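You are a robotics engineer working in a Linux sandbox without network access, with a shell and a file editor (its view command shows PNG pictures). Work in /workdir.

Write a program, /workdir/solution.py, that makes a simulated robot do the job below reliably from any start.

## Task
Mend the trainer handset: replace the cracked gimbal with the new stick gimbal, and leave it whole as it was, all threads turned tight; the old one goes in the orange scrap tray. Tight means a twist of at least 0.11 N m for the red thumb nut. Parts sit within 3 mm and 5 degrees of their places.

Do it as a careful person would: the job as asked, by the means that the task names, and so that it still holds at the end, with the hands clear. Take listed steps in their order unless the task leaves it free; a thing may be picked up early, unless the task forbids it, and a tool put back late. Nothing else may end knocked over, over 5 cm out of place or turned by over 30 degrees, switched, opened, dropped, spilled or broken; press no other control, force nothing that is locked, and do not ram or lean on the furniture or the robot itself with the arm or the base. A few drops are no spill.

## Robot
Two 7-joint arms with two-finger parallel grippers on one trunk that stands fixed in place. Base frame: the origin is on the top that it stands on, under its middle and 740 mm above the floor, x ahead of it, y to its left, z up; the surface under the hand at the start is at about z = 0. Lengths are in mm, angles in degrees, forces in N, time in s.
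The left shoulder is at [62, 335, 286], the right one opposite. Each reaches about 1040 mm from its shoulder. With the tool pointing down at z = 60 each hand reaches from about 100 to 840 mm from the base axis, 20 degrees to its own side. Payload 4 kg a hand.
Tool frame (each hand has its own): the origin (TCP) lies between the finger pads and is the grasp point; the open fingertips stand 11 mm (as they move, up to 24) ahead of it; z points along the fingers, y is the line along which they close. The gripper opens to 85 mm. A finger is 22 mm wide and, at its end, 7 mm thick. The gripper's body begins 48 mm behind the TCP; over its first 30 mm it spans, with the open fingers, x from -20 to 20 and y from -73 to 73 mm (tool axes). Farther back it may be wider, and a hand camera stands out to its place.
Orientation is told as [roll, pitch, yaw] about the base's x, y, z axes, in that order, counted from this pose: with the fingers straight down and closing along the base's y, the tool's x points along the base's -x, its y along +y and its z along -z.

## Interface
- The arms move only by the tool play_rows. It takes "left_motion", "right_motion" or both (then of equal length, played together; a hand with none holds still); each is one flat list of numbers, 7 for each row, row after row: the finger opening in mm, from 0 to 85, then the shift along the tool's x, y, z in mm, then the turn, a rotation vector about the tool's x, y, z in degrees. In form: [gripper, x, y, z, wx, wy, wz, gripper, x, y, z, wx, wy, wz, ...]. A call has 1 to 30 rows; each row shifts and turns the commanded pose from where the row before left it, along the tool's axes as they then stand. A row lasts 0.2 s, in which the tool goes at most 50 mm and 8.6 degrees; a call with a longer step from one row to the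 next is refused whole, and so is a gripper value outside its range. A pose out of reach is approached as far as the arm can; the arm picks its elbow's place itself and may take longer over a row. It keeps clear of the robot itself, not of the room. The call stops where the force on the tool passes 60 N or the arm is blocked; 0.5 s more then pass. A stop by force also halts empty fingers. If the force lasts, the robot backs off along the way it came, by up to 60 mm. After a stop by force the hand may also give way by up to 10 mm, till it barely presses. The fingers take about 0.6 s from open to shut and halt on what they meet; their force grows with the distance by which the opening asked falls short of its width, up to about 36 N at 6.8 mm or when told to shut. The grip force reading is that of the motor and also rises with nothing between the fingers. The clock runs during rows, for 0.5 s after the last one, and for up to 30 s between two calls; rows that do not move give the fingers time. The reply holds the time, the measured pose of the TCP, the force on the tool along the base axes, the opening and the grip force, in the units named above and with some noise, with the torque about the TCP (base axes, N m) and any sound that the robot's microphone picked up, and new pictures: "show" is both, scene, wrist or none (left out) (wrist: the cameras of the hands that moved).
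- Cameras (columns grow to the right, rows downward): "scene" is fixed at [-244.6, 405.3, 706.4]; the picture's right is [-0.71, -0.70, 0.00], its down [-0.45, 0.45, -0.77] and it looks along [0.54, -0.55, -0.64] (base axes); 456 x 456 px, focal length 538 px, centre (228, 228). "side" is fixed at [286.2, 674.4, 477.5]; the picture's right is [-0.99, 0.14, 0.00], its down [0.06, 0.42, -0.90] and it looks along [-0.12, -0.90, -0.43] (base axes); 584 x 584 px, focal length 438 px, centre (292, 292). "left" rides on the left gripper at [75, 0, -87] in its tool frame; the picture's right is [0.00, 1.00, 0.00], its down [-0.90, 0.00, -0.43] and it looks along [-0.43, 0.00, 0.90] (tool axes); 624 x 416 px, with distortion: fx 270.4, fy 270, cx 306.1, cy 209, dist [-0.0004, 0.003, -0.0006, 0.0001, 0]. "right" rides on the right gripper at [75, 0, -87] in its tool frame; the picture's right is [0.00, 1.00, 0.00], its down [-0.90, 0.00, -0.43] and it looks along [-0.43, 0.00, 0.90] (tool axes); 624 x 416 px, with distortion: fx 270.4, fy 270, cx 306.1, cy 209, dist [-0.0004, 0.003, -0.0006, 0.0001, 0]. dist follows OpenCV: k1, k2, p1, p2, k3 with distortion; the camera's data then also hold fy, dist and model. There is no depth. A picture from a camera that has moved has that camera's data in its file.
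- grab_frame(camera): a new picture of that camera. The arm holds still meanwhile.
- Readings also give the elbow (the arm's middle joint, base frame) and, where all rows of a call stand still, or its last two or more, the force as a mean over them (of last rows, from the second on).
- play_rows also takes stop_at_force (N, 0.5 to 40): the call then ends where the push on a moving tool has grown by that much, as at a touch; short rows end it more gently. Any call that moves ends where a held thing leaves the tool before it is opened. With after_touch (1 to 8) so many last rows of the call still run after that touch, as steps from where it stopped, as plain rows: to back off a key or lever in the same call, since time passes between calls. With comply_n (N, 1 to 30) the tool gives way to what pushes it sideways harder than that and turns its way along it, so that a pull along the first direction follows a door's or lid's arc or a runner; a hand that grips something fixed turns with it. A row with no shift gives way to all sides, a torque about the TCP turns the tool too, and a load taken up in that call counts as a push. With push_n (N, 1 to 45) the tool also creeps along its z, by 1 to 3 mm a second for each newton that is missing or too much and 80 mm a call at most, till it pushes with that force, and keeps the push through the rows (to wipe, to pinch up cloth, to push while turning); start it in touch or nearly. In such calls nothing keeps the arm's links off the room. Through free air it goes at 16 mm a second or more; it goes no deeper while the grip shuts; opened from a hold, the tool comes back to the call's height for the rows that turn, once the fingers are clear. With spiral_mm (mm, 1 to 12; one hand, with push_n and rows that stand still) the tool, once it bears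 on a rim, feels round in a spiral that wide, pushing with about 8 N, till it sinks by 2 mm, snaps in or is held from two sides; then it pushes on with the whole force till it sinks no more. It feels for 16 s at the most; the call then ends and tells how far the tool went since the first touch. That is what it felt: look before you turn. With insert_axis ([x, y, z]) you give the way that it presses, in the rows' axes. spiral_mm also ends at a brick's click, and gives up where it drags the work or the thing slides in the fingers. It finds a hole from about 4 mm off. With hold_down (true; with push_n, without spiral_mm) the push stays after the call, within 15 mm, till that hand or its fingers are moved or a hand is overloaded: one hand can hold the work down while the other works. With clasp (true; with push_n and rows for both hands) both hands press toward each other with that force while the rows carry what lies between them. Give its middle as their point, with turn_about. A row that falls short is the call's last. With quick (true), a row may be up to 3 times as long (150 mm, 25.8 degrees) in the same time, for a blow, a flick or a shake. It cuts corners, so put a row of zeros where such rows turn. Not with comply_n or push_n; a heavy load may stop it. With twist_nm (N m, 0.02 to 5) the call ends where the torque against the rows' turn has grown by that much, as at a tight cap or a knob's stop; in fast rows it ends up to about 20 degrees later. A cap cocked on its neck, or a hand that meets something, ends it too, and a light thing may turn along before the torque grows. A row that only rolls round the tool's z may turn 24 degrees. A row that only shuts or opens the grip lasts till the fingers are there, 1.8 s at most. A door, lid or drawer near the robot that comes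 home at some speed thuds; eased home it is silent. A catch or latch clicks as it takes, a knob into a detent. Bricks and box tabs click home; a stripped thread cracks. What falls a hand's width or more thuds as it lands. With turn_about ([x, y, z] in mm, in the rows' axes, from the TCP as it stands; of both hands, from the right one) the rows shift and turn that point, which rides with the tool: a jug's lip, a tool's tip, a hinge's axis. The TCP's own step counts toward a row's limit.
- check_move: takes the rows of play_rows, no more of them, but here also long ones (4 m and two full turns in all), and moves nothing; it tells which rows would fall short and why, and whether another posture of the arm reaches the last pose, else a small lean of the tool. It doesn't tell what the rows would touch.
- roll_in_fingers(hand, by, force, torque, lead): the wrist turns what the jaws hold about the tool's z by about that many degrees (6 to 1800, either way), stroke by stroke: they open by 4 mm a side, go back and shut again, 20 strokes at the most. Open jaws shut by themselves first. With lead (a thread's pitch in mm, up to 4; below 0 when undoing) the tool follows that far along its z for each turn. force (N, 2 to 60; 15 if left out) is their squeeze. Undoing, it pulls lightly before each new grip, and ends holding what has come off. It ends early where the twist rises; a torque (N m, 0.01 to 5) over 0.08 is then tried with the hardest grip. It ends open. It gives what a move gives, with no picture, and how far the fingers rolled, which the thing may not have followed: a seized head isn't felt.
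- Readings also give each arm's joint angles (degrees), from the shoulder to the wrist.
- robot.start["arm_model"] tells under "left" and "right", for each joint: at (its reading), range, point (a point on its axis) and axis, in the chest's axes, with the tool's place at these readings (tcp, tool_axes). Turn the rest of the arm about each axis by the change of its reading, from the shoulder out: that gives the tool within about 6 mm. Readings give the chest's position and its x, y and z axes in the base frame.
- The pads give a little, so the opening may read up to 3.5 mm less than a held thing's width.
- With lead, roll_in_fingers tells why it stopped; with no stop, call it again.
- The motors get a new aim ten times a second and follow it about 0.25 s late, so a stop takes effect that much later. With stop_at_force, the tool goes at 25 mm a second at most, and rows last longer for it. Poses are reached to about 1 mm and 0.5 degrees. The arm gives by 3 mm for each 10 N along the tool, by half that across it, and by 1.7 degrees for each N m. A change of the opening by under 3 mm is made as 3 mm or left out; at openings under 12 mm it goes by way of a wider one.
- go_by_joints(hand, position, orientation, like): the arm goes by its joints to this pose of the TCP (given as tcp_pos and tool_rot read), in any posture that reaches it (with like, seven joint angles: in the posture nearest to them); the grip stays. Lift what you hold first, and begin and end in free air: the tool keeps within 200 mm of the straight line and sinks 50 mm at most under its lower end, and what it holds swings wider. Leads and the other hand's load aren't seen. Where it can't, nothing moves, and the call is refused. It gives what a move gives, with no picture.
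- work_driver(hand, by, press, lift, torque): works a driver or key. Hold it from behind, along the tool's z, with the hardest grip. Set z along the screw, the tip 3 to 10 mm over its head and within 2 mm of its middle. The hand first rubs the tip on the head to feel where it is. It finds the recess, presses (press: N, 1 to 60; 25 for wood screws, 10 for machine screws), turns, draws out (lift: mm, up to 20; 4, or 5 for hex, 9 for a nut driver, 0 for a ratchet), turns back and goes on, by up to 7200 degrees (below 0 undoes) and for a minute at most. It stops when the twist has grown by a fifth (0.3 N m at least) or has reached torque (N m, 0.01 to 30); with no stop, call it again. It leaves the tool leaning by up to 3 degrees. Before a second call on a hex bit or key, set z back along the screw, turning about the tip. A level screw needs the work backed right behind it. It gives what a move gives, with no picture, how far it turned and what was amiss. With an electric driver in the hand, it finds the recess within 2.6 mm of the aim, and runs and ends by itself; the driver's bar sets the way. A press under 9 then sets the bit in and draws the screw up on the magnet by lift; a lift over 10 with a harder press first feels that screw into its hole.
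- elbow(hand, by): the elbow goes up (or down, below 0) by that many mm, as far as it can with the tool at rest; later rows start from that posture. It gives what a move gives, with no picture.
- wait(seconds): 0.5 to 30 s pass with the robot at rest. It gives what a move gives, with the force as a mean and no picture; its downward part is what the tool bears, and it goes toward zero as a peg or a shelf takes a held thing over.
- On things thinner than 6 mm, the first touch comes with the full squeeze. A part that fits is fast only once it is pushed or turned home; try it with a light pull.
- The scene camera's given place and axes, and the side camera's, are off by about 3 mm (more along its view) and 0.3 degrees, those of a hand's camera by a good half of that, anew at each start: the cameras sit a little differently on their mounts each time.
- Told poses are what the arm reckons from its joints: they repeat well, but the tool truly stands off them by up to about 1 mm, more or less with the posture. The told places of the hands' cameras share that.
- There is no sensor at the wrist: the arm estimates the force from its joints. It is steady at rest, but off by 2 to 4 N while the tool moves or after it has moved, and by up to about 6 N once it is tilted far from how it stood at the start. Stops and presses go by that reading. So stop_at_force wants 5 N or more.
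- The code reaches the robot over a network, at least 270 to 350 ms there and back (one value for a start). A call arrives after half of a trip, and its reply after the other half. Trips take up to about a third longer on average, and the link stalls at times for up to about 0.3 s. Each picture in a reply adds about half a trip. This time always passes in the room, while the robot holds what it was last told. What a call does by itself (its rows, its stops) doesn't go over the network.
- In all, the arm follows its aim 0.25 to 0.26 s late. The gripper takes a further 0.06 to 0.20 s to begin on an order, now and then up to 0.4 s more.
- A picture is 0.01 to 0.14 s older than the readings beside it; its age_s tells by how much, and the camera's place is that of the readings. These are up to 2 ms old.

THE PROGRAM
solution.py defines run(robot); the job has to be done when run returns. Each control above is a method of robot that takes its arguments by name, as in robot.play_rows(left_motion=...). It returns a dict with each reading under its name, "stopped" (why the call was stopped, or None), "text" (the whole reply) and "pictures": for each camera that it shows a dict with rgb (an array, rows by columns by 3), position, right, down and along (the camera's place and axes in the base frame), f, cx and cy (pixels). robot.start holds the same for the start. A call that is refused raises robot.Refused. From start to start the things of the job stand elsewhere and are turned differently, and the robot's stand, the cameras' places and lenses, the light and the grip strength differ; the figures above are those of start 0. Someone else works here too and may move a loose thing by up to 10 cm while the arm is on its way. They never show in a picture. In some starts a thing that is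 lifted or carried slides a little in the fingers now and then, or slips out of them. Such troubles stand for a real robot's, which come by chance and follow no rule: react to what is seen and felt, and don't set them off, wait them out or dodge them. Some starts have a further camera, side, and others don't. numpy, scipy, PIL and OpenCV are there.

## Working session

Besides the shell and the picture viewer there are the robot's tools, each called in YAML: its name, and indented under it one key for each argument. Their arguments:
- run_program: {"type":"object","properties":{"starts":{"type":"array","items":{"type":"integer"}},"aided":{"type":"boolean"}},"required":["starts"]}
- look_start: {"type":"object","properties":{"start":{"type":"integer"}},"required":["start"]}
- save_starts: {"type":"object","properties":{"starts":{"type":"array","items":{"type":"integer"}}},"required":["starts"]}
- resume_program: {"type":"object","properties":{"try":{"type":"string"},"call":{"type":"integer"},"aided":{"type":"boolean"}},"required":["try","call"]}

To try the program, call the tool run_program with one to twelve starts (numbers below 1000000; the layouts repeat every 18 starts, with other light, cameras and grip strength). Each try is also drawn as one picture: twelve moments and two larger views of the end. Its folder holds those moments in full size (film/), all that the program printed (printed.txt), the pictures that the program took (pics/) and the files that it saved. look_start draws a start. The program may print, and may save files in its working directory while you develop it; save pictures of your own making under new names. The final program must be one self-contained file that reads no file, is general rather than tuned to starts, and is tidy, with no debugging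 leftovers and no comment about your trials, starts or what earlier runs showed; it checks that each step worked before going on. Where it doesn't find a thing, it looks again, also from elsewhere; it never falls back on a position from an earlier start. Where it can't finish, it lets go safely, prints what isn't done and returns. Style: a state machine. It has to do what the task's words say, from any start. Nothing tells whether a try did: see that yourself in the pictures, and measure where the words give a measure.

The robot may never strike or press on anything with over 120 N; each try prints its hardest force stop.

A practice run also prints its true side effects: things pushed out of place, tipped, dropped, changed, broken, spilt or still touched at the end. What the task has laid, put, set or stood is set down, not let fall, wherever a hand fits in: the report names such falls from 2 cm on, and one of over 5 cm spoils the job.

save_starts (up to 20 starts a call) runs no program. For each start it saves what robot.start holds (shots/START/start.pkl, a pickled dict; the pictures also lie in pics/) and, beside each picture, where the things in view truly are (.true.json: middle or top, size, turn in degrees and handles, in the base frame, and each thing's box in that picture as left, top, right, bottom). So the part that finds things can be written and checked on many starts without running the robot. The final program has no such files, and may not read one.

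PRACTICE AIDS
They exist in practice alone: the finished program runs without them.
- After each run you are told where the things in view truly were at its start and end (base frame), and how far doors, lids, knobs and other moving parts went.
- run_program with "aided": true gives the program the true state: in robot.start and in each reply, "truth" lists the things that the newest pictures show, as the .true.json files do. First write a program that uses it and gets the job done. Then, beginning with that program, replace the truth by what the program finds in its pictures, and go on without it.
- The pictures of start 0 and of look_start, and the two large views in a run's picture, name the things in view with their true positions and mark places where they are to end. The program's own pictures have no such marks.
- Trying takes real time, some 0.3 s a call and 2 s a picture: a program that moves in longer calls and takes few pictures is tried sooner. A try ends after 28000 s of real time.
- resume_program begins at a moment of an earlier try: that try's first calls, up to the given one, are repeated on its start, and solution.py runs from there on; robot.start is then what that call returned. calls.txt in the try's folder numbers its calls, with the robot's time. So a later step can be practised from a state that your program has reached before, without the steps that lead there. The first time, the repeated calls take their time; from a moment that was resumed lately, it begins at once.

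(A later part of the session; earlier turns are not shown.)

```bash
cd /workdir && cat src/20_parts* src/30_arm*
```

```text
# ---------------------------------------------------------------- the parts
# The handset's frame stands on the table under the faceplate's lug, with x
# toward a gimbal and y toward the aerial. The faceplate shares that frame.
# A gimbal's or a nut's frame is in the middle of its underside.

POCKET_X, POCKET_Z, POCKET_DEPTH = 47.0, 14.0, 8.0
STUD_Y, STUD_TOP = 51.0, 54.0
PLATE_UNDERSIDE, PLATE_TOP = 38.0, 41.0
THREAD_TOP, PITCH = 45.8, 0.8
THREAD = (THREAD_TOP - PLATE_TOP) / PITCH * 360    # degrees from a nut's seat to the end of its thread
TRAY_FLOOR = 4.0
SHELL = [(-87.6, -69.9), (87.6, -69.9), (83.5, 69.9), (-83.5, 69.9)]


def dial_edges(x, z):
    """A gimbal's white disc and the top of its red stick."""
    return [edge(circle(x, 0, 15.65, 24), z + 24, GREY, BRIGHT),
            edge(circle(x, 0, 4.9, 12), z + 51.5, REDNESS, BRIGHT, FAR)]


@functools.lru_cache(None)
def open_body(*filled_sides):
    """The handset without its faceplate, with gimbals on these sides."""
    edges = [SHELL_FOOT, edge(sides(SHELL, 22, 14), PLATE_UNDERSIDE, RED, DARK, FAR),
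             edge(box(0, 0, 14.5, 36.3, 3, 8), 14.5, BLUE)]
    for side in (-1, 1):
        x = side * POCKET_X
        if side in filled_sides:
            edges += dial_edges(x, POCKET_Z)
        else:
            edges += [edge(box(x, 0, 27.3, 27.3, 4, 6), 21.6, BLUE, DARK, FAR),
                      edge(box(x, 0, 24.5, 24.5, 4, 6), 21.6, BLUE, BRIGHT, NEAR),
                      edge(box(x, 0, 24.5, 24.5, 4, 6), POCKET_Z, BLUE, BRIGHT, FAR)]
    return Shape(180, *edges)


SHELL_FOOT = edge(sides(SHELL, 22, 12), 0, RED, DARK, NEAR)
PLATE_EDGES = (
    edge(circle(-POCKET_X, 0, 23.3, 32), PLATE_TOP, GREY), edge(circle(POCKET_X, 0, 23.3, 32), PLATE_TOP, GREY),
    edge(box(-48, -52, 21.9, 5.9, 2, 6), PLATE_TOP, RED), edge(box(48, 50, 15, 7.9, 2, 4), PLATE_TOP, GREY),
    edge(box(0, 0, 5.4, 13.3, 3, 4), 58, GREY, DARK, FAR), edge(box(0, 0, 5.2, 13.5, 3, 4), PLATE_TOP, GREY, DARK, NEAR))
PLATE = Shape(360, *PLATE_EDGES, guises=tilted([0], (0, 180)))
CLOSED_BODY = Shape(360, *PLATE_EDGES, SHELL_FOOT, edge(sides(SHELL, 22, 12), PLATE_UNDERSIDE, RED, BRIGHT, NEAR),
                    guises=tilted([0], (0, 180)))
TRAY = Shape(180, edge(box(0, 0, 60.1, 55, 12, 20), 28.6, REDNESS, BRIGHT, FAR),
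             edge(box(0, 0, 58.8, 52.6, 12, 20), 0, REDNESS, BRIGHT, NEAR), guises=tilted([0], (0, 90)))

DIAL_EDGES = (*dial_edges(0, 0), edge(circle(0, 0, 5.6, 12), 24, GREY, DARK, NEAR))
CASE = box(0, 0, 23.55, 23.55, 4, 8)
DIAL = Shape(0, *DIAL_EDGES)
GIMBAL = Shape(90, *DIAL_EDGES, edge(CASE, 23.2, GREY, DARK, FAR), edge(CASE, 0, GREY, DARK, NEAR))
TUMBLED_GIMBAL = Shape(
    90, *dial_edges(0, 0), edge(CASE, 23.2, TINTED, EITHER, FAR), edge(CASE, 0, TINTED, EITHER, NEAR),
    flanks(33.2, 4, (4, 9, 14, 19), TINTED, EITHER), flanks(4.9, 12, (40, 43, 46, 49), REDNESS, BRIGHT),
    solids=[block(0, 0, 23.55, 23.55, 0, 23.2)], guises=tilted(range(0, 181, 30), (0, 45), 40),
    fills=[(is_dull, block(0, 0, 18, 18, 5, 18)), (is_red, np.outer([41, 44, 47], UP))])

NUT = Shape(0, edge(circle(0, 0, 10.75, 36), 14, REDNESS, BRIGHT, FAR), edge(circle(0, 0, 2.3, 8), 14, RED),
            edge(circle(0, 0, 10.4, 20), 4, REDNESS, BRIGHT, NEAR))
TUMBLED_NUT = Shape(
    0, edge(circle(0, 0, 10.8, 36), 14, NOT_RED, DARK, FAR), edge(circle(0, 0, 10.8, 36), 4, NOT_RED, DARK, NEAR),
    edge(circle(0, 0, 5.5, 24), 0, NOT_RED, DARK, NEAR), flanks(11, 12, (6.5, 9, 11.5), NOT_RED), flanks(5.5, 12, (1, 2.5), NOT_RED),
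    edge(circle(0, 0, 2.3, 16), 14, RED), edge(circle(0, 0, 2.3, 16), 0, RED, kind=UNDERMARK),
    solids=[drum(0, 0, 10.6, 4, 14), drum(0, 0, 5.5, 0, 8)], guises=tilted(range(0, 181, 30), step=40),
    fills=[(is_red, at_level(circle(0, 0, 7, 6)[0], 9))])

# The height at which the fingertips stand on a part, the ways the hand may face, the part's width there and the
# jaws' opening. For a hand that leans far round: the height that it aims at, the axis about which it leans, and
# how far the fingertips pass the part's middle.
Grasp = collections.namedtuple("Grasp", "z yaws width opening waist axis depth", defaults=(None, (0, 1, 0), 2.5))
BY_LUG = Grasp(44.0, (90, 270), 12.0, 32.0)
BY_SIDES = Grasp(12.0, (0, 90, 180, 270), 48.0, 62.0, 12.0)
BY_STICK = Grasp(38.0, range(0, 360, 30), 10.0, 24.0, 46.0)
BY_CASE_ENDS = Grasp(None, range(0, 360, 15), 24.0, 38.0, 12.0, (1, 0, 0), -9.0)
BY_KNURL = Grasp(2.8, range(0, 360, 30), 22.0, 32.0, 9.0)
BY_NUT_ENDS = Grasp(None, range(0, 360, 15), 14.0, 30.0, 8.0, (1, 0, 0))
MAX_LEAN = 40.0    # of a hand near the table


class Part:
    """A thing on the table, and where it was last seen."""

    shape = grasp = solids = None
    windows = ()      # outlines through which the camera sees
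    traps = ()        # discs (x, y, radius) in which a small thing would lie out of reach
    rests = (0,)      # tilts at which it can lie on the bare table

    def __init__(self, name):
        self.name = name
        self.hull, self.middle = np.vstack(self.solids), self.solids[0].mean(axis=0)
        self.underside, self.top = self.hull[:, 2].min(), self.hull[:, 2].max()
        self.radius = np.hypot(self.hull[:, 0], self.hull[:, 1]).max()
        self.tumbles = len(self.rests) > 1
        self.seat = None        # the part that it is fitted to or lies in
        self.place = None       # its pose on that part, else on the table
        self.missing = False    # it is not where it was last seen
        self.fallen = False     # it may lie any way, on or against another part
        self.strayed = HERE     # how it has been moved by others

    @property
    def pose(self):
        return self.seat.pose @ self.place if self.seat else self.place

    def put(self, place, seat=None):
        self.seat, self.place = seat, place

    def extent(self, pose=None):
        """How far it reaches toward each point of the compass."""
        return np.max((pose or self.pose).at(self.hull)[:, :2] @ COMPASS.T, axis=0)

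    def gap(self, other, pose=None):
        """Its distance from another part, seen from above."""
        return np.max(-self.extent(pose) - np.roll(other.extent(), len(COMPASS) // 2))

    def clearance(self, points):
        """How far each of these points stays from it."""
        return np.min([distance_to(solid, self.pose.inverse().at(points)) for solid in self.solids], axis=0)

    def standing_over(self, z):
        """The portions of its solids that are higher than z."""
        solids = [self.pose.at(solid) for solid in self.solids]
        return [np.maximum(solid, [-np.inf, -np.inf, z]) for solid in solids if solid[:, 2].max() > z + 3]

    def hold(self, yaw, lean=0.0, aside=0.0):
        """The hand's pose, in the part's frame, for its grasp."""
        grasp = self.grasp
        if abs(lean) <= MAX_LEAN:
            tips, depth = grasp.z + 11 * math.sin(math.radians(abs(lean))), 0.0
        else:
            tips, depth = grasp.waist, grasp.depth
        return Pose(tips * UP, about_z(yaw) @ rotation(np.multiply(lean, grasp.axis))).nudged(
            [aside, 0, fingertip(grasp.width) - depth, 0, 0, 0])

    def holds(self, leans=(0,), asides=(0,)):
        return [self.hold(*values) for values in itertools.product(self.grasp.yaws, leans, asides)]

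    def usable(self, holds):
        """These holds, or the only ones that there is room for where it is now."""
        return holds

    def on_table(self, x, y, yaw):
        return Pose.level(x, y, -self.underside, yaw)

    def height(self, pose=None):
        """How high its lowest point is."""
        return (pose or self.pose).at(self.hull)[:, 2].min()

    def resting_at(self, pose, height):
        return pose.shifted((height - self.height(pose)) * UP)

    def stands_on_table(self):
        return abs(self.pose.p[2] + self.underside) < 3 and self.pose.tilt < 15

    def lying(self, turns, highest):
        return [self.resting_at(Pose(HERE.p, turn), height) for turn in turns for height in range(0, highest + 1, 5)]

    def ways_to_lie(self):
        """Shapes by which to know it after a fall, each with the heights and turns at which it may rest."""
        leans = [rotation([*lean, 0]) for tilt in (0, 12, 24, 36) for lean in circle(0, 0, tilt, tilt // 2 or 1)[0]]
        turns = [lean @ about_z(yaw) for lean in leans for yaw in self.shape.yaws(self.pose.yaw, 90)]
        return [(self.shape, self.lying(turns, 65))]

    def ways_to_take(self):
        """Grasps and leans by which to take it after a fall, the best first."""
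        return [(BY_LUG, lean) for lean in range(0, 41, 10)]


class Plate(Part):
    shape, grasp = PLATE, BY_LUG
    solids = [prism(sides(SHELL, 0, 4)[0], PLATE_UNDERSIDE, PLATE_TOP), block(0, 0, 6, 14, PLATE_TOP, 58)]
    windows = [at_level(circle(side * POCKET_X, 0, 22, 16)[0], PLATE_TOP) for side in (-1, 1)]


class Tray(Part):
    shape = TRAY
    solids = [block(0, 0, 60, 55, 0, TRAY_FLOOR),
              *(block(side * 57, 0, 3, 55, 0, 30) for side in (-1, 1)),
              *(block(0, side * 52, 60, 3, 0, 30) for side in (-1, 1))]


class Nut(Part):
    shape, grasp, rests = NUT, BY_KNURL, (0, 46, 90, 180)
    solids = [drum(0, 0, 11.3, 4, 14), drum(0, 0, 5.5, 0, 4)]

    def ways_to_lie(self):
        return [(TUMBLED_NUT, self.lying(tilted((0, 22, 45, 68, 90), step=22), 50))]

    def ways_to_take(self):
        return [*((BY_KNURL, lean) for lean in range(0, 171, 10)), (BY_NUT_ENDS, 90)]


class Gimbal(Part):
    """Fallen among dark things, its case may be neither seen nor reached; then the dial and the stick serve."""

    shape, grasp, rests = GIMBAL, BY_SIDES, (0, 90, 124)
    solids = [block(0, 0, 24, 24, 0, 24), drum(0, 0, 5, 24, 52)]

    def usable(self, holds):
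        return [self.hold(0), self.hold(180)] if self.seat else holds

    def ways_to_lie(self):
        return [(DIAL, self.lying(tilted((0, 13, 26, 39)), 55)),
                (TUMBLED_GIMBAL, self.lying(tilted(self.rests, step=6), 5)),
                (TUMBLED_GIMBAL, self.lying(tilted((30, 60, 90, 127), (0, 30, 60)), 35))]

    def ways_to_take(self):
        if self.pose.tilt < MAX_LEAN:
            return [(BY_STICK, lean) for lean in range(0, 41, 10)]
        return [*((BY_SIDES, lean) for lean in range(0, 171, 10)), (BY_CASE_ENDS, 90),
                *((BY_STICK, lean) for lean in range(50, 111, 20))]


class Handset(Part):
    """Its looks change with what is fitted to it."""

    grasp = BY_LUG
    solids = [prism(SHELL, 0, POCKET_Z + POCKET_DEPTH), block(0, 93, 37, 4, 20, 32), block(0, 80, 4, 10, 20, 32),
              *(block(side * 82, 0, 4, 66, 0, PLATE_UNDERSIDE) for side in (-1, 1)),
              *(block(0, side * 66, 82, 4, 0, PLATE_UNDERSIDE) for side in (-1, 1)),
              *(drum(0, side * STUD_Y, 4, 0, STUD_TOP) for side in (-1, 1))]
    traps = [(side * 20, 88, 26) for side in (-1, 1)]

    def __init__(self, name, plate, gimbals):
        super().__init__(name)
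        self.plate, self.gimbals = plate, gimbals

    @property
    def shape(self):
        if self.plate.seat:
            return CLOSED_BODY
        return open_body(*(np.sign(gimbal.place.p[0]) for gimbal in self.gimbals if gimbal.seat is self))

    def usable(self, holds):
        """Without its faceplate it has no lug, and is held by a long wall."""
        walls = [Pose.level(x, y, -16, 90) for x in (-45, 45) for y in (-67, 67)]
        return holds if self.plate.seat else [wall @ hold for wall in walls for hold in holds]


def pocket(side, yaw=0.0):
    return Pose.level(side * POCKET_X, 0, POCKET_Z, yaw)


def stud(side):
    return Pose.level(0, side * STUD_Y, PLATE_TOP, 0)


def damage(view, gimbal):
    """How much of a gimbal's white disc is marked by cracks or the red cross."""
    rings = [at_level(circle(0, 0, radius, 72)[0], 24) for radius in range(8, 14)]
    points = gimbal.at(rings)
    colours, seen = view.sample(view.project(points))
    stick = view.project(gimbal.at([[0, 0, z] for z in range(26, 54, 2)]))
    stick_radius = 7.5 * view.focal[0] / np.linalg.norm(view.camera.p - gimbal.at([0, 0, 52]))
    seen &= np.linalg.norm(view.project(points)[:, :, None] - stick, axis=3).min(axis=2) > stick_radius
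    green = colours[..., GREEN]
    beside = np.minimum(np.roll(green, 4, axis=1), np.roll(green, -4, axis=1))
    marked = (green < 0.85 * beside) | (colours[..., REDNESS] > np.median(colours[..., REDNESS]) + 25)
    return np.sum(marked & seen) / max(np.sum(seen), 100)


# ---------------------------------------------------------------- arms
# A hand's pose has its z axis up when the fingers point down. The camera
# rides on its -x side, and the fingers close along y.

HOVER = 150.0        # TCP height for moves among the parts
HIGH = 370.0         # TCP height for moves over everything on the table
MAX_TWIST = 160.0    # of the last joint, either way
MIN_REACH = 247.0    # from shoulder to wrist, with the elbow nearly folded
ROLL_STEP = 12.0     # degrees a row at which the last joint keeps up
STOWED = (-3.0, 50.0, 100.0)   # shoulder, elbow and wrist angle of an idle arm

# Balls (x, y, z, radius) that fill the hand, its half-open fingertips, and the mast as capsules.
HAND_BALLS = np.array([
    (0, 30, 0, 18), (0, -30, 0, 18), (0, 45, 55, 28), (0, -45, 55, 28), (0, 0, 105, 42), (42, 0, 105, 26),
    (-80, 0, 98, 22), (-58, 28, 152, 22), (-58, -28, 152, 22), (0, 0, 170, 48), (0, 0, 240, 48), (0, 0, 310, 52)], float)
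MAST = [((0, 0, 0), (0, 0, 40), 52), ((-90, 0, 95), (60, 0, 95), 30), ((0, 0, 100), (-170, 0, 800), 25),
        ((-150, 0, 800), (-150, 0, 900), 70)]


def fingertip(opening):
    """How far the fingertips stand ahead of the TCP."""
    return float(np.interp(opening, [0, 12, 22, 35, 48, 60, 85], [24.4, 24.7, 24.5, 23.3, 21.6, 19.2, 11.3]))


def hand_outline(opening):
    """Balls on the fingers' faces and in the rest of the hand."""
    sections = (0, 11, 7), (12, 11, 8), (24, 11, 10), (37, 12, 14), (50, 14, 28), (65, 20, 40)
    fingers = [(x, side * (opening / 2 + share * thickness), back - fingertip(opening), 0)
               for back, half_width, thickness in sections for x in np.linspace(-half_width, half_width, 5)
               for side in (-1, 1) for share in (0, 0.5, 1)]
    return np.vstack([fingers, HAND_BALLS[4:]])


def gap_to(balls, capsules):
    gap = np.inf
    for a, b, radius in capsules:
        a, span = np.asarray(a, float), np.subtract(b, a)
        share = np.clip((balls[:, :3] - a) @ span / (span @ span), 0, 1)
        distance = np.linalg.norm(balls[:, :3] - a - share[:, None] * span, axis=1)
        gap = min(gap, np.min(distance - balls[:, 3]) - radius)
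    return gap


class Arm:
    """One arm: its geometry, its latest readings and its moves."""

    def __init__(self, robot, hand, readings):
        self.robot, self.hand, self.readings = robot, hand, readings
        self.side = 1 if hand == "left" else -1
        model = robot.start["arm_model"][hand]
        chest = Pose(robot.start["chest position"], np.transpose(robot.start["chest axes"]))
        self.zero, self.pivots = np.array(model["at"]), chest.at(model["point"])
        self.axes = np.array(model["axis"]) @ chest.R.T
        self.axes /= np.linalg.norm(self.axes, axis=1, keepdims=True)
        self.at_zero = chest @ Pose(model["tcp"], np.transpose(model["tool_axes"]) @ TOOL_DOWN)
        self.shoulder = np.array([*self.pivots[0, :2], self.pivots[1, 2]])
        chain = [self.pivots[1], self.pivots[3], self.pivots[5], self.at_zero.p]
        self.upper, self.fore, self.wrist_back = np.linalg.norm(np.diff(chain, axis=0), axis=1)
        self.home = self.pose
        self.aim = self.pose    # the commanded pose, from which rows count
        self.stow_joints = np.array([-self.side * self.azimuth(self.home), STOWED[0], 0, STOWED[1], 0, STOWED[2], 0])
        self.stowed = False
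        self.grip = float(np.clip(self.opening, 0, 85))
        self.mount = None

    # readings

    @property
    def pose(self):
        turn = Rotation.from_euler("xyz", self.readings[self.hand + "_tool_rot"], degrees=True)
        return Pose(self.readings[self.hand + "_tcp_pos"], turn.as_matrix())

    @property
    def opening(self):
        return self.readings[self.hand + "_grip_width"]

    @property
    def joints(self):
        return np.array(self.readings[self.hand + "_joint angles"])

    def order(self, control, **arguments):
        """Use one of the robot's controls, and keep its readings."""
        try:
            reply = control(**arguments)
        except self.robot.Refused as refusal:
            self.aim = self.pose
            raise NoWay(f"the {self.hand} arm can't do that: {refusal}") from refusal
        self.readings.update(reply)
        return reply

    def look(self):
        reply = self.order(self.robot.grab_frame, camera=self.hand)
        return View(reply["pictures"][self.hand], self.opening, self.mount)

    # geometry

    def chain(self, joints):
        """The hand's pose, and a point on each joint's axis and its direction."""
        frame, pivots, axes = HERE, [], []
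        for pivot, axis, turn in zip(self.pivots, self.axes, rotation(self.axes * (joints - self.zero)[:, None])):
            pivots.append(frame.at(pivot))
            axes.append(frame.R @ axis)
            frame = frame @ Pose(pivot - turn @ pivot, turn)
        return frame @ self.at_zero, np.array(pivots), np.array(axes)

    def forward(self, joints):
        """The hand's pose, and where the shoulder, elbow and wrist are."""
        hand, pivots, _ = self.chain(joints)
        return hand, pivots[1::2]

    def elbow_track(self, joints, poses):
        """Where the elbow goes as the hand follows these poses, turning the joints as little as it can."""
        track = []
        for goal in [*poses, poses[-1]]:
            hand, pivots, axes = self.chain(joints)
            slopes = np.vstack([np.radians(np.cross(axes, hand.p - pivots)).T, axes.T])
            joints = joints + np.linalg.pinv(slopes, 1e-3) @ np.r_[goal.p - hand.p, turn_of(goal.R @ hand.R.T)]
            track.append(pivots[3])
        return track

    def wrist(self, pose):
        return pose.p + self.wrist_back * pose.R[:, 2]

    def azimuth(self, pose):
        return heading(self.wrist(pose) - self.shoulder)

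    def twist(self, pose):
        """The hand's yaw against the arm; zero with the camera on the far side."""
        return wrap(pose.yaw - self.azimuth(pose) - 180)

    def facing(self, point, twist=0.0):
        """The hand straight down at a point, with this twist."""
        return Pose.level(*point, heading(np.subtract(point, self.shoulder)) + 180 + twist)

    def perch(self, azimuth, radius=330.0, twist=0.0):
        """The hand straight down, high over everything on the table."""
        return self.facing(Pose.level(*self.shoulder[:2], HIGH, azimuth).at([radius, 0, 0]), twist)

    def elbow(self, pose, swivel=0.0):
        """The elbow for this pose, swung that far from its highest; None out of reach."""
        line = self.wrist(pose) - self.shoulder
        length = np.linalg.norm(line)
        if not MIN_REACH < length < self.upper + self.fore - 12 or flat(line) < 120:
            return None
        line /= length
        along = (self.upper ** 2 - self.fore ** 2 + length ** 2) / (2 * length)
        lift = rotation(swivel * line) @ (UP - line * line[2])
        return self.shoulder + along * line + math.sqrt(self.upper ** 2 - along ** 2) * lift / np.linalg.norm(lift)

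    def posture(self, pose):
        """Joint angles for a pose, with the elbow at its highest."""
        def errors(joints):
            reached = self.forward(joints)[0]
            return np.r_[reached.p - pose.p, 4 * turn_of(reached.R @ pose.R.T), joints[2]]
        guess = [-self.side * self.azimuth(pose), 35, 0, 100, 0, 45, -self.side * self.twist(pose)]
        return least_squares(errors, guess).x

    def stowed_capsules(self):
        hand, (shoulder, elbow, wrist) = self.forward(self.stow_joints)
        return [(self.shoulder * [1, 1, 0], shoulder, 62), (shoulder, elbow, 62), (elbow, wrist, 58),
                (wrist, hand.p, 75)]

    # moves

    def play(self, poses, **options):
        """Move through these poses, one a row; tells why it stopped, if it did."""
        for first in range(0, len(poses), 30):
            motion = []
            for pose in poses[first:first + 30]:
                step = self.aim.inverse() @ pose
                shift, turn = np.round([step.p, turn_of(step.R)], 1)    # rows are read to a tenth
                self.aim = self.aim @ Pose(shift, rotation(turn))
                motion += [self.grip, *(TOOL_DOWN @ shift).tolist(), *(TOOL_DOWN @ turn).tolist()]
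            stopped = self.order(self.robot.play_rows, **{self.hand + "_motion": motion}, **options)["stopped"]
            error = self.aim.inverse() @ self.pose
            if stopped or "push_n" in options or np.linalg.norm(error.p) > 3 or np.linalg.norm(turn_of(error.R)) > 2:
                self.aim = self.pose
            if stopped:
                return stopped
        return None

    def line_to(self, goal, step, start=None, bend=0.0):
        """Poses along a line, turning the way that keeps the last joint in range.

        With bend 1 the line becomes an arc round the arm's base.
        """
        start = start or self.aim
        turn = self.twist(goal) - self.twist(start) + wrap(self.azimuth(goal) - self.azimuth(start))
        turn = wrap(turn) if abs(wrap(turn)) < 30 else turn
        lean = turn_of(start.turned(turn).R.T @ goal.R)
        first, last = (complex(*(pose.p - self.shoulder)[:2]) for pose in (start, goal))
        rows = math.ceil(max(np.linalg.norm(goal.p - start.p) / step, math.hypot(turn, *lean) / 7, 1))
        poses = []
        for share in np.arange(1, rows + 1) / rows:
            bulge = bend * (first * (last / first) ** share - first - share * (last - first))
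            poses.append(Pose(start.p + share * (goal.p - start.p) + [bulge.real, bulge.imag, 0],
                              start.turned(share * turn).R @ rotation(share * lean)))
        return poses

    def glide(self, *way, step=30.0, within=6.0, **options):
        """Move by straight lines through these poses; where something is in the way, go back as it came."""
        poses = [self.aim] + [pose for ends in zip((self.aim, *way), way) for pose in self.line_to(ends[1], step, ends[0])]
        stopped = self.play(poses[1:], **options)
        if stopped and "left the tool" in stopped:
            raise Setback(f"something has slipped out of the {self.hand} hand")
        if stopped and "upper arm" in stopped:
            self.order(self.robot.elbow, hand=self.hand, by=150)
        if stopped or np.linalg.norm(self.pose.p - way[-1].p) > within:
            passed = poses[:max(1, np.argmin([np.linalg.norm(pose.p - self.pose.p) for pose in poses]))]
            self.play(self.line_to(passed[-1], step) + passed[-2::-1])
            raise Setback(f"the {self.hand} hand did not get through: {stopped or 'it fell short'}")

    def creep(self, goal):
        """Glide slowly, ready to stop at a touch."""
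        self.glide(goal, step=5.0, stop_at_force=12)

    def feel(self, goal, step, force):
        """Go toward the goal until the hand meets something; tells whether it did."""
        return bool(self.play(self.line_to(goal, step), stop_at_force=force))

    def roll(self, angle, climb=0.0, step=ROLL_STEP, **options):
        """Turn about the vertical; tells how far it got, and why it stopped."""
        start, rows = self.aim, math.ceil(abs(angle) / step)
        stopped = self.play([start.turned(share * angle).shifted(share * climb * UP)
                             for share in np.arange(1, rows + 1) / rows], **options)
        return self.twist(self.pose) - self.twist(start), stopped

        self.grip = float(opening)
        self.order(self.robot.play_rows, **{self.hand + "_motion": [self.grip] + [0.0] * 6})

    def rise(self, height):
        if self.aim.p[2] < height - 5:
            self.glide(self.aim.at_height(height), within=35.0)

    def swing(self, joints):
        """Go to a posture by the joints."""
        goal = self.forward(joints)[0]
        position = np.round(goal.p, 1)
        angles = np.round(Rotation.from_matrix(goal.R).as_euler("xyz", degrees=True), 1)
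        for _ in range(3):
            with contextlib.suppress(NoWay):
                reply = self.order(self.robot.go_by_joints, hand=self.hand, position=position.tolist(),
                                   orientation=angles.tolist(), like=joints.tolist())
                break
        else:
            raise NoWay(f"the {self.hand} arm finds no way to {position}")
        self.aim, self.stowed = Pose(position, Rotation.from_euler("xyz", angles, degrees=True).as_matrix()), False
        if reply["stopped"]:
            self.aim = self.pose
            raise Setback(f"the {self.hand} arm was stopped: {reply['stopped']}")
```

```bash
cd /workdir && cat src/40_plan*
```

```text
# ---------------------------------------------------------------- planning

class Table:
    """A map of where the table is known to have nothing tall on it."""

    CELL = 5.0
    XS, YS = np.arange(-500, 1000, CELL), np.arange(-1100, 1100, CELL)
    TALLEST = 280.0

    def __init__(self, views, discs, hands):
        """Grow the smooth surface outward from discs (x, y, radius) that stand on it."""
        low = np.zeros((len(self.XS), len(self.YS)), np.uint8)
        for x, y, radius in discs:
            cv2.circle(low, self.cell([x, y])[::-1], int(radius / self.CELL), 1, -1)
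        seeds = cv2.dilate(low, np.ones((7, 7))) > low
        for view in views:
            low |= self.bare_cells(view, seeds)
        low = cv2.morphologyEx(low, cv2.MORPH_CLOSE, cv2.getStructuringElement(cv2.MORPH_ELLIPSE, (7, 7)))
        _, labels = cv2.connectedComponents(1 - low, connectivity=4)
        low |= np.bincount(labels.ravel())[labels] < 300
        self.room = self.signed_distance(low)
        corners = np.vstack([cv2.findNonZero(low)[:, 0], [self.cell(hand)[::-1] for hand in hands]])
        indoors = cv2.fillConvexPoly(np.zeros_like(low), cv2.convexHull(corners.astype(np.int32)), 1)
        self.indoors = self.signed_distance(indoors)

    def bare_cells(self, view, seeds):
        logs = np.log(cv2.GaussianBlur(view.image, (0, 0), 0.8) + 12)
        slope = np.hypot(cv2.Sobel(logs, -1, 1, 0), cv2.Sobel(logs, -1, 0, 1)).max(axis=2) / 8
        smooth = cv2.erode((slope < 0.02).astype(np.uint8), np.ones((2, 2))) & view.clear
        x, y = np.meshgrid(self.XS, self.YS, indexing="ij")
        pixels = view.project(np.stack([x, y, 0 * x], axis=-1)).astype(np.float32)
        cells = cv2.remap(smooth, pixels, None, cv2.INTER_NEAREST)
        cells &= np.hypot(x - view.camera.p[0], y - view.camera.p[1]) < 1.5 * view.camera.p[2]
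        cells = cv2.morphologyEx(cells, cv2.MORPH_OPEN, cv2.getStructuringElement(cv2.MORPH_ELLIPSE, (9, 9)))
        _, labels = cv2.connectedComponents(cells, connectivity=4)
        touching = np.bincount(labels[seeds], minlength=labels.max() + 1)
        large = np.bincount(labels.ravel()) > 1200
        brightness = np.bincount(labels.ravel(), view.sample(pixels)[0][..., GREY].ravel()) / np.bincount(labels.ravel())
        kept = np.flatnonzero((touching > 20) & large)
        kept = kept[kept > 0]
        kept = kept[brightness[kept] > 0.7 * brightness[kept].max(initial=0)]
        return np.isin(labels, kept).astype(np.uint8)

    def signed_distance(self, region):
        inside, outside = (cv2.distanceTransform(mask, cv2.DIST_L2, 5) for mask in (region, 1 - region))
        return (inside - outside) * self.CELL

    def cell(self, point):
        return int(round((point[0] - self.XS[0]) / self.CELL)), int(round((point[1] - self.YS[0]) / self.CELL))

    def read(self, layer, points):
        points = np.asarray(points, float)
        i = np.clip(np.round((points[..., 0] - self.XS[0]) / self.CELL).astype(int), 0, len(self.XS) - 1)
        j = np.clip(np.round((points[..., 1] - self.YS[0]) / self.CELL).astype(int), 0, len(self.YS) - 1)
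        return layer[i, j]

    def clearance(self, balls, sheer=False):
        """How far balls stay from unknown ground, which is taken to rise steeply, or straight up."""
        beside = self.read(self.room, balls) + (0 if sheer else balls[:, 2] / 3)
        return np.min(np.maximum(beside, balls[:, 2] - self.TALLEST) - balls[:, 3])

    def elbow_room(self, points):
        """How far an elbow at these points stays from the table's edges, where there may be walls."""
        return self.read(self.indoors, points).min() - 50


ELBOW_SHARE = 0.3    # of a roll of the hand, which the arm makes by swinging its elbow
LEANS = (0, 10, -10, 20, -20, 30, -30, 36, -36)
HEADROOM = 14.0      # under a part that is being carried
STANDOFF = 22.0      # of the hand from a grasp, for the last look
ROUTES = (0, 0), (0.5, 0), (1, 0), (-0.5, 0), (-1, 0), (-2, 0), (0, 80), (1, 80)    # bend, and least height to clear
Plan = collections.namedtuple("Plan", "cost arm hold goal")
Stroke = collections.namedtuple("Stroke", "middle half")


def hand_balls(pose, balls=HAND_BALLS):
    return np.column_stack([pose.at(balls[:, :3]), balls[:, 3]])


def standoff(pose):
    return pose.nudged([0, 0, STANDOFF, 0, 0, 0])


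def squeeze(room):
    """The cost of having so little room."""
    return max(0, 15 - room, 15 - 4 * room)


def link_balls(shoulder, elbow, wrist):
    return np.array([[*(elbow + share * (end - elbow)), 48] for end in (wrist, shoulder) for share in (0, 0.33, 0.66)])


class Planner:
    """Chooses arms, grasps, ways and resting places."""

    def __init__(self, arms, parts):
        self.arms, self.parts = arms, parts
        self.obstacles = {arm: MAST + other.stowed_capsules() for arm, other in zip(arms, arms[::-1])}
        self.columns = {arm: [(arm.shoulder * [1, 1, 0], arm.shoulder, 50)] for arm in arms}
        self.feet = [(0, 0, 90)] + [(*arm.shoulder[:2], 65) for arm in arms]
        self.table = None
        self.shunned = []    # points where setting something down did not come off
        self.booked = {}     # for a part, the point that is kept free for it

    def map_table(self, views):
        discs = self.feet + [(*part.pose.p[:2], part.radius + 10) for part in self.loose()]
        self.table = Table(views, discs, [arm.home.p for arm in self.arms])

    def loose(self, but=None):
        """The parts that stand on the table itself."""
        return [part for part in self.parts if part.place and not part.seat and part is not but]

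    def others(self, part):
        """The parts that have been found, but for this one and what sits on it."""
        return [other for other in self.parts if other.place and part not in (other, other.seat)]

    # poses

    def gaps(self, arm, pose, swivel=0.0, load=None):
        """Clearances from the robot and the parts, from the room, and of the elbow from the walls.

        A load is a part and the hold on it. What lies right by a fallen one is left to leeway(),
        and as the hand may lean far for it, unknown ground then counts as sheer.
        """
        elbows = [arm.elbow(pose, angle) for angle in {swivel, -swivel}]
        wrist, hand = arm.wrist(pose), hand_balls(pose)
        if elbows[0] is None or abs(arm.twist(pose)) > MAX_TWIST or (wrist - elbows[0]) @ pose.R[:, 2] > 0.38 * arm.fore:
            return -np.inf, 0, 0
        gaps = []
        held, held_at, fallen = (load[0], pose @ load[1].inverse(), load[0].fallen) if load else (None, None, False)
        for part in self.loose(held):
            extent = part.extent()
            if np.max(COMPASS @ pose.p[:2] - extent) > 0 and not (fallen and held.gap(part, held_at) < 30):
                beside = np.max(hand[:, :2] @ COMPASS.T - extent, axis=1)
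                gaps.append(np.min(np.maximum(beside, hand[:, 2] - part.pose.p[2] - part.top - 12) - hand[:, 3]) + 10)
        if held:
            hand = np.vstack([hand, at_level(held_at.at(held.hull), -15.0 if fallen else 2.0)])
        links = [link_balls(arm.shoulder, elbow, wrist) for elbow in elbows]
        gaps += [gap_to(np.vstack([hand, *links]), self.obstacles[arm]), gap_to(hand, self.columns[arm])]
        inside = np.min(self.table.read(self.table.indoors, hand) - hand[:, 3]) + 10
        return min(gaps), min(inside, self.table.clearance(hand, fallen)), self.table.elbow_room(elbows)

    def strain(self, arm, pose, swivel=0.0, load=None):
        """How awkward a hand's pose is; infinite where it can't be taken."""
        near, room, walls = self.gaps(arm, pose, swivel, load)
        if near < 4:
            return np.inf
        reach = np.linalg.norm(arm.wrist(pose) - arm.shoulder)
        return (max(0, 30 - near) + squeeze(room) + squeeze(walls) + 0.05 * abs(arm.twist(pose))
                + 0.3 * max(0, 285 - reach, reach - 690) + pose.tilt)

    def visit(self, arm, pose, swivel=0.0, load=None):
        """The strain of coming down to a pose from above."""
        strain = self.strain(arm, pose, swivel, load)
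        return strain if strain == np.inf else max(strain, self.strain(arm, pose.at_height(HOVER), swivel))

    def stroke(self, arm, point):
        """The twists between which the hand can roll the farthest at a point."""
        twists = np.arange(-150, 151, 10)
        gaps = [self.gaps(arm, arm.facing(point, twist)) for twist in twists]
        free = np.array([near > 8 and room > 0 for near, room, _ in gaps])
        for half in range(140, 30, -10):
            middles = [t for t in sorted(twists, key=abs) if abs(t) + half <= 150 and free[abs(twists - t) <= half].all()]
            if middles:
                near, _, walls = self.gaps(arm, arm.facing(point, middles[0]), ELBOW_SHARE * half)
                if near > 8 and walls > 0:
                    return Stroke(float(middles[0]), float(half))
        return None

    def viewpoints(self, arm, point, height):
        """Poses from which a hand sees a point from several sides."""
        middle, half = self.stroke(arm, [*point[:2], height - 25]) or Stroke(0, 40)
        poses = [arm.facing([*point[:2], height + rise], middle + share * half)
                 for share, rise in ((-1, 25), (-0.35, -25), (0.35, 25), (1, -25))]
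        return [pose for pose in poses if np.all(np.greater(self.gaps(arm, pose), (4, -10, -30)))]

    def leeway(self, part, hold):
        """How far the open hand stays from everything as it comes to a fallen part and lifts it."""
        hand, outline = part.pose @ hold, hand_outline(part.grasp.opening)
        poses = hand, hand.shifted(15 * UP), standoff(hand), standoff(hand).shifted(25 * UP)
        balls = np.vstack([hand_balls(pose, outline) for pose in poses])
        gaps = [other.clearance(balls[:, :3]) for other in self.parts if other.place]
        return np.min(np.min([balls[:, 2] + 1.5, *gaps], axis=0) - balls[:, 3])

    # ways

    def way_clear(self, arm, first, last):
        """Whether an arm stays clear of things as it goes straight between two sets of joint angles."""
        gaps = []
        for share in np.linspace(0, 1, 14):
            pose, pivots = arm.forward(first + share * (last - first))
            hand = hand_balls(pose)
            gaps.append([self.table.clearance(hand), pose.p[2] - HOVER + 45,
                         self.table.read(self.table.indoors, pose.p) - 70,
                         gap_to(np.vstack([hand, link_balls(*pivots)]), self.obstacles[arm])])
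        return np.all(np.min(gaps, axis=0) >= np.minimum(15, np.minimum(gaps[0], gaps[-1]) - 5))

    def way(self, arm, joints):
        """The postures through which an empty hand gets to these joint angles."""
        ends = [arm.forward(angles)[0] for angles in (arm.joints, joints)]
        up, over = (arm.posture(arm.perch(arm.azimuth(end), twist=arm.twist(ends[1]))) for end in ends)
        ways = [joints], [up, joints], [over, joints], [up, over, joints]
        return next((way for way in ways if all(self.way_clear(arm, *leg) for leg in zip([arm.joints] + way, way))),
                    ways[-1])

    def trapped(self, part, points):
        """Over which of these points a part that slipped would come to lie out of reach."""
        trapped = np.zeros(points.shape[:-1], bool)
        for other in self.loose(part):
            for x, y, radius in other.traps:
                distance = np.linalg.norm(points[..., :2] - other.pose.at([x, y, 0])[:2], axis=-1)
                trapped |= (distance < radius) & (part.radius < radius)
        return trapped

    def floors(self, part, hold, track):
        """The heights that a part has to clear along a track: other parts' tops, and anything on unknown ground."""
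        rooms = [self.table.clearance(np.vstack([hand_balls(pose @ hold), at_level(pose.at(part.hull), 0)]))
                 for pose in track]
        tops = [max([0] + [other.pose.p[2] + other.top for other in self.others(part) if part.gap(other, pose) < 15])
                for pose in track]
        away = 10 * np.arange(len(track))    # only at its ends may a way be as cramped as they are
        least = np.min([0 * away, rooms[0] + away, rooms[-1] + away[::-1]], axis=0) - 10
        return np.where(rooms < least, Table.TALLEST, tops)

    def route(self, arm, part, hold, source, goal):
        """The cost and the hand's poses of the best way to carry a part, low over what lies between."""
        options, start = [], source @ hold
        joints = arm.joints if np.linalg.norm(arm.pose.p - start.p) < 5 else arm.posture(start)
        for bend, base in ROUTES:
            track = [source] + [pose @ hold.inverse() for pose in arm.line_to(goal @ hold, 20, start, bend)]
            floors = np.maximum(self.floors(part, hold, track), base)
            way = [part.resting_at(pose, floor + HEADROOM) @ hold
                   for pose, floor in zip(track, maximum_filter1d(floors, 3))]
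            strains = [self.strain(arm, pose, load=(part, hold)) for pose in way[::2]]
            cost = max(strains) + 4 * abs(bend) + 0.03 * floors.sum() + 100 * (floors.max() == Table.TALLEST)
            if cost < np.inf:
                cost += squeeze(self.table.elbow_room(arm.elbow_track(joints, way)) - 15)
                cost += 12 * self.trapped(part, np.array([pose.p for pose in track])).sum()
            options.append((cost, strains.count(np.inf), way))
        cost, _, way = min(options, key=lambda option: option[:2])
        return cost, way

    def plan(self, part, source, holds, goals, arms):
        """The easiest way to take a part from its source, by one of the holds, to one of goals(arm, hold)."""
        picks = [(self.visit(arm, source @ hold, load=(part, hold)), arm, hold) for arm in arms for hold in holds]
        plans = []
        for arm in arms:
            for strain, _, hold in sorted((pick for pick in picks if pick[1] is arm), key=lambda pick: pick[0])[:6]:
                for extra, goal in goals(arm, hold) if strain < np.inf else ():
                    change = abs(arm.twist(goal @ hold) - arm.twist(source @ hold))
                    cost = self.visit(arm, goal @ hold, ELBOW_SHARE * change, (part, hold))
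                    plans.append(Plan(strain + extra + cost + 0.15 * change + 25 * arm.stowed, arm, hold, goal))
        plans = sorted((plan for plan in plans if plan.cost < np.inf), key=lambda plan: plan.cost)
        routed = [plan._replace(cost=plan.cost + self.route(plan.arm, part, plan.hold, source, plan.goal)[0])
                  for plan in plans[:8]]
        return min((plan for plan in routed if plan.cost < np.inf), key=lambda plan: plan.cost, default=None)

    def stopover(self, part, holds, goals, arms, stager):
        """A plan that puts a part down within the stager's reach, where it can be taken on to one of its goals."""
        yaw, spots = goals(stager, holds[0])[0][1].yaw, []
        for cost, spot in self.free_spots(part, part.pose.p, stager):
            onward = self.plan(part, part.on_table(*spot, yaw), holds, goals, arms)
            spots += [(cost + onward.cost, spot)] if onward else []
        aligned = [(cost, part.on_table(*spot, yaw + turn)) for cost, spot in spots for turn in (0, -45, 45)]
        stops = (lambda *_: aligned) if part.shape.period == 360 else self.resting(part, part.pose, spots)
        return self.plan(part, part.pose, part.usable(part.holds(LEANS)), stops, self.arms)

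    def rescue(self, part, leeway, limit):
        """Choose a fallen part's grasp, and a plan that brings it into the open, as near to upright as it can."""
        goals = {arm: self.resting(part, part.pose, self.free_spots(part, part.pose.p, arm, 100.0)
                                   or self.free_spots(part, part.pose.p, arm)) for arm in self.arms}
        for (part.grasp, lean), aside in itertools.product(part.ways_to_take(), (0, 4, 8)):
            holds = [hold for hold in part.holds({lean, -lean}, {aside, -aside})
                     if (part.pose @ hold).tilt < MAX_LEAN + 5 and self.leeway(part, hold) > leeway]
            plan = self.plan(part, part.pose, holds, lambda arm, hold: goals[arm](arm, hold), self.arms)
            if plan and plan.cost < limit:
                return plan
        return None

    # places

    def free_spots(self, part, near, arm, berth=0.0, count=20):
        """Places (with a cost) within an arm's reach to bring a part to from near: spread out, best first.

        The berth is the further distance that they keep from the robot's feet.
        """
        spots = np.stack(np.meshgrid(self.table.XS[::3], self.table.YS[::3], indexing="ij"), axis=-1).reshape(-1, 2)
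        reach = np.hypot(*(spots - arm.shoulder[:2]).T)
        spots, reach = (values[(262 < reach) & (reach < 690)] for values in (spots, reach))
        distance = np.hypot(*(spots - near[:2]).T)
        tracks = np.linspace(near[:2], spots, 24)
        room, over_things = self.table.read(self.table.room, spots), 8 * distance * self.trapped(part, tracks).mean(axis=0)
        booked = [(*point[:2], other.radius) for other, point in self.booked.items() if other is not part]
        for x, y, radius in [*((x, y, radius + berth) for x, y, radius in self.feet), *booked]:
            room = np.minimum(room, np.hypot(*(spots - [x, y]).T) - radius)
        for other in self.loose(part):
            beside = np.max(tracks @ COMPASS.T - other.extent(), axis=2)
            room = np.minimum(room, beside[-1] - 15)
            over_things += distance * np.mean(beside < 0.8 * part.radius, axis=0)
        wanted = max(part.radius + 25, 75)
        cost = (0.1 * distance + 0.12 * over_things + np.maximum(0, wanted - room)
                + 0.5 * np.maximum(0, np.maximum(300 - reach, reach - 620))
                + sum(60 * (np.hypot(*(spots - point[:2]).T) < 100) for point in self.shunned))
        cost[room < wanted - 27] = np.inf
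        found = []
        while len(found) < count and cost.min() < np.inf:
            found.append((cost.min(), spots[cost.argmin()]))
            cost[np.hypot(*(spots - found[-1][1]).T) < 45] = np.inf
        return found

    def resting(self, part, source, spots):
        """Goals that stand the part on these spots, as upright as the hold allows, with little twist on the way."""
        def goals(arm, hold):
            lean = heading([hold.R[2, 2], -hold.R[2, 0]])
            askew = Pose(HERE.p, rotation((np.clip(lean, -MAX_LEAN, MAX_LEAN) - lean) * hold.R[:, 1]))
            if abs(hold.R[2, 1]) > 0.5:    # held by its ends, it stays on its side
                askew = Pose(HERE.p, hold.R.T)
            twists = (0, -45, 45) if abs(lean) < MAX_LEAN else range(-135, 181, 45)
            for (cost, spot), twist in itertools.product(spots, twists):
                sweep = heading(spot - arm.shoulder[:2]) - heading(source.p - arm.shoulder)
                yaw = (source @ hold).yaw - (askew @ hold).yaw + sweep + twist
                yield cost, part.resting_at(Pose.level(*spot, 0, yaw) @ askew, 0)
        return goals

    def fits_in(self, part, pose):
        """Whether a part would stand free at this pose."""
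        feet = min(np.max(COMPASS @ [x, y] - part.extent(pose)) - radius for x, y, radius in self.feet)
        gaps = [part.gap(other, pose) for other in self.loose(part)]
        return min(feet + 15, *gaps, *self.table.read(self.table.room, pose.at(part.hull))) > 15

    def lookouts(self, near):
        """Poses high over the table to look from, the nearest to a point first."""
        options = [(arm, arm.perch(azimuth, radius)) for arm in self.arms
                   for azimuth in range(-120, 121, 30) for radius in (290, 440)]
        options = [(arm, pose) for arm, pose in options
                   if self.table.read(self.table.indoors, pose.p) > 130 and self.strain(arm, pose) < 30]
        chosen = []
        for arm, pose in sorted(options, key=lambda option: flat(option[1].at([60, 0, 0]) - near)):
            if all(flat(pose.p - other.p) > 170 for _, other in chosen):
                chosen.append((arm, pose))
        return chosen
```

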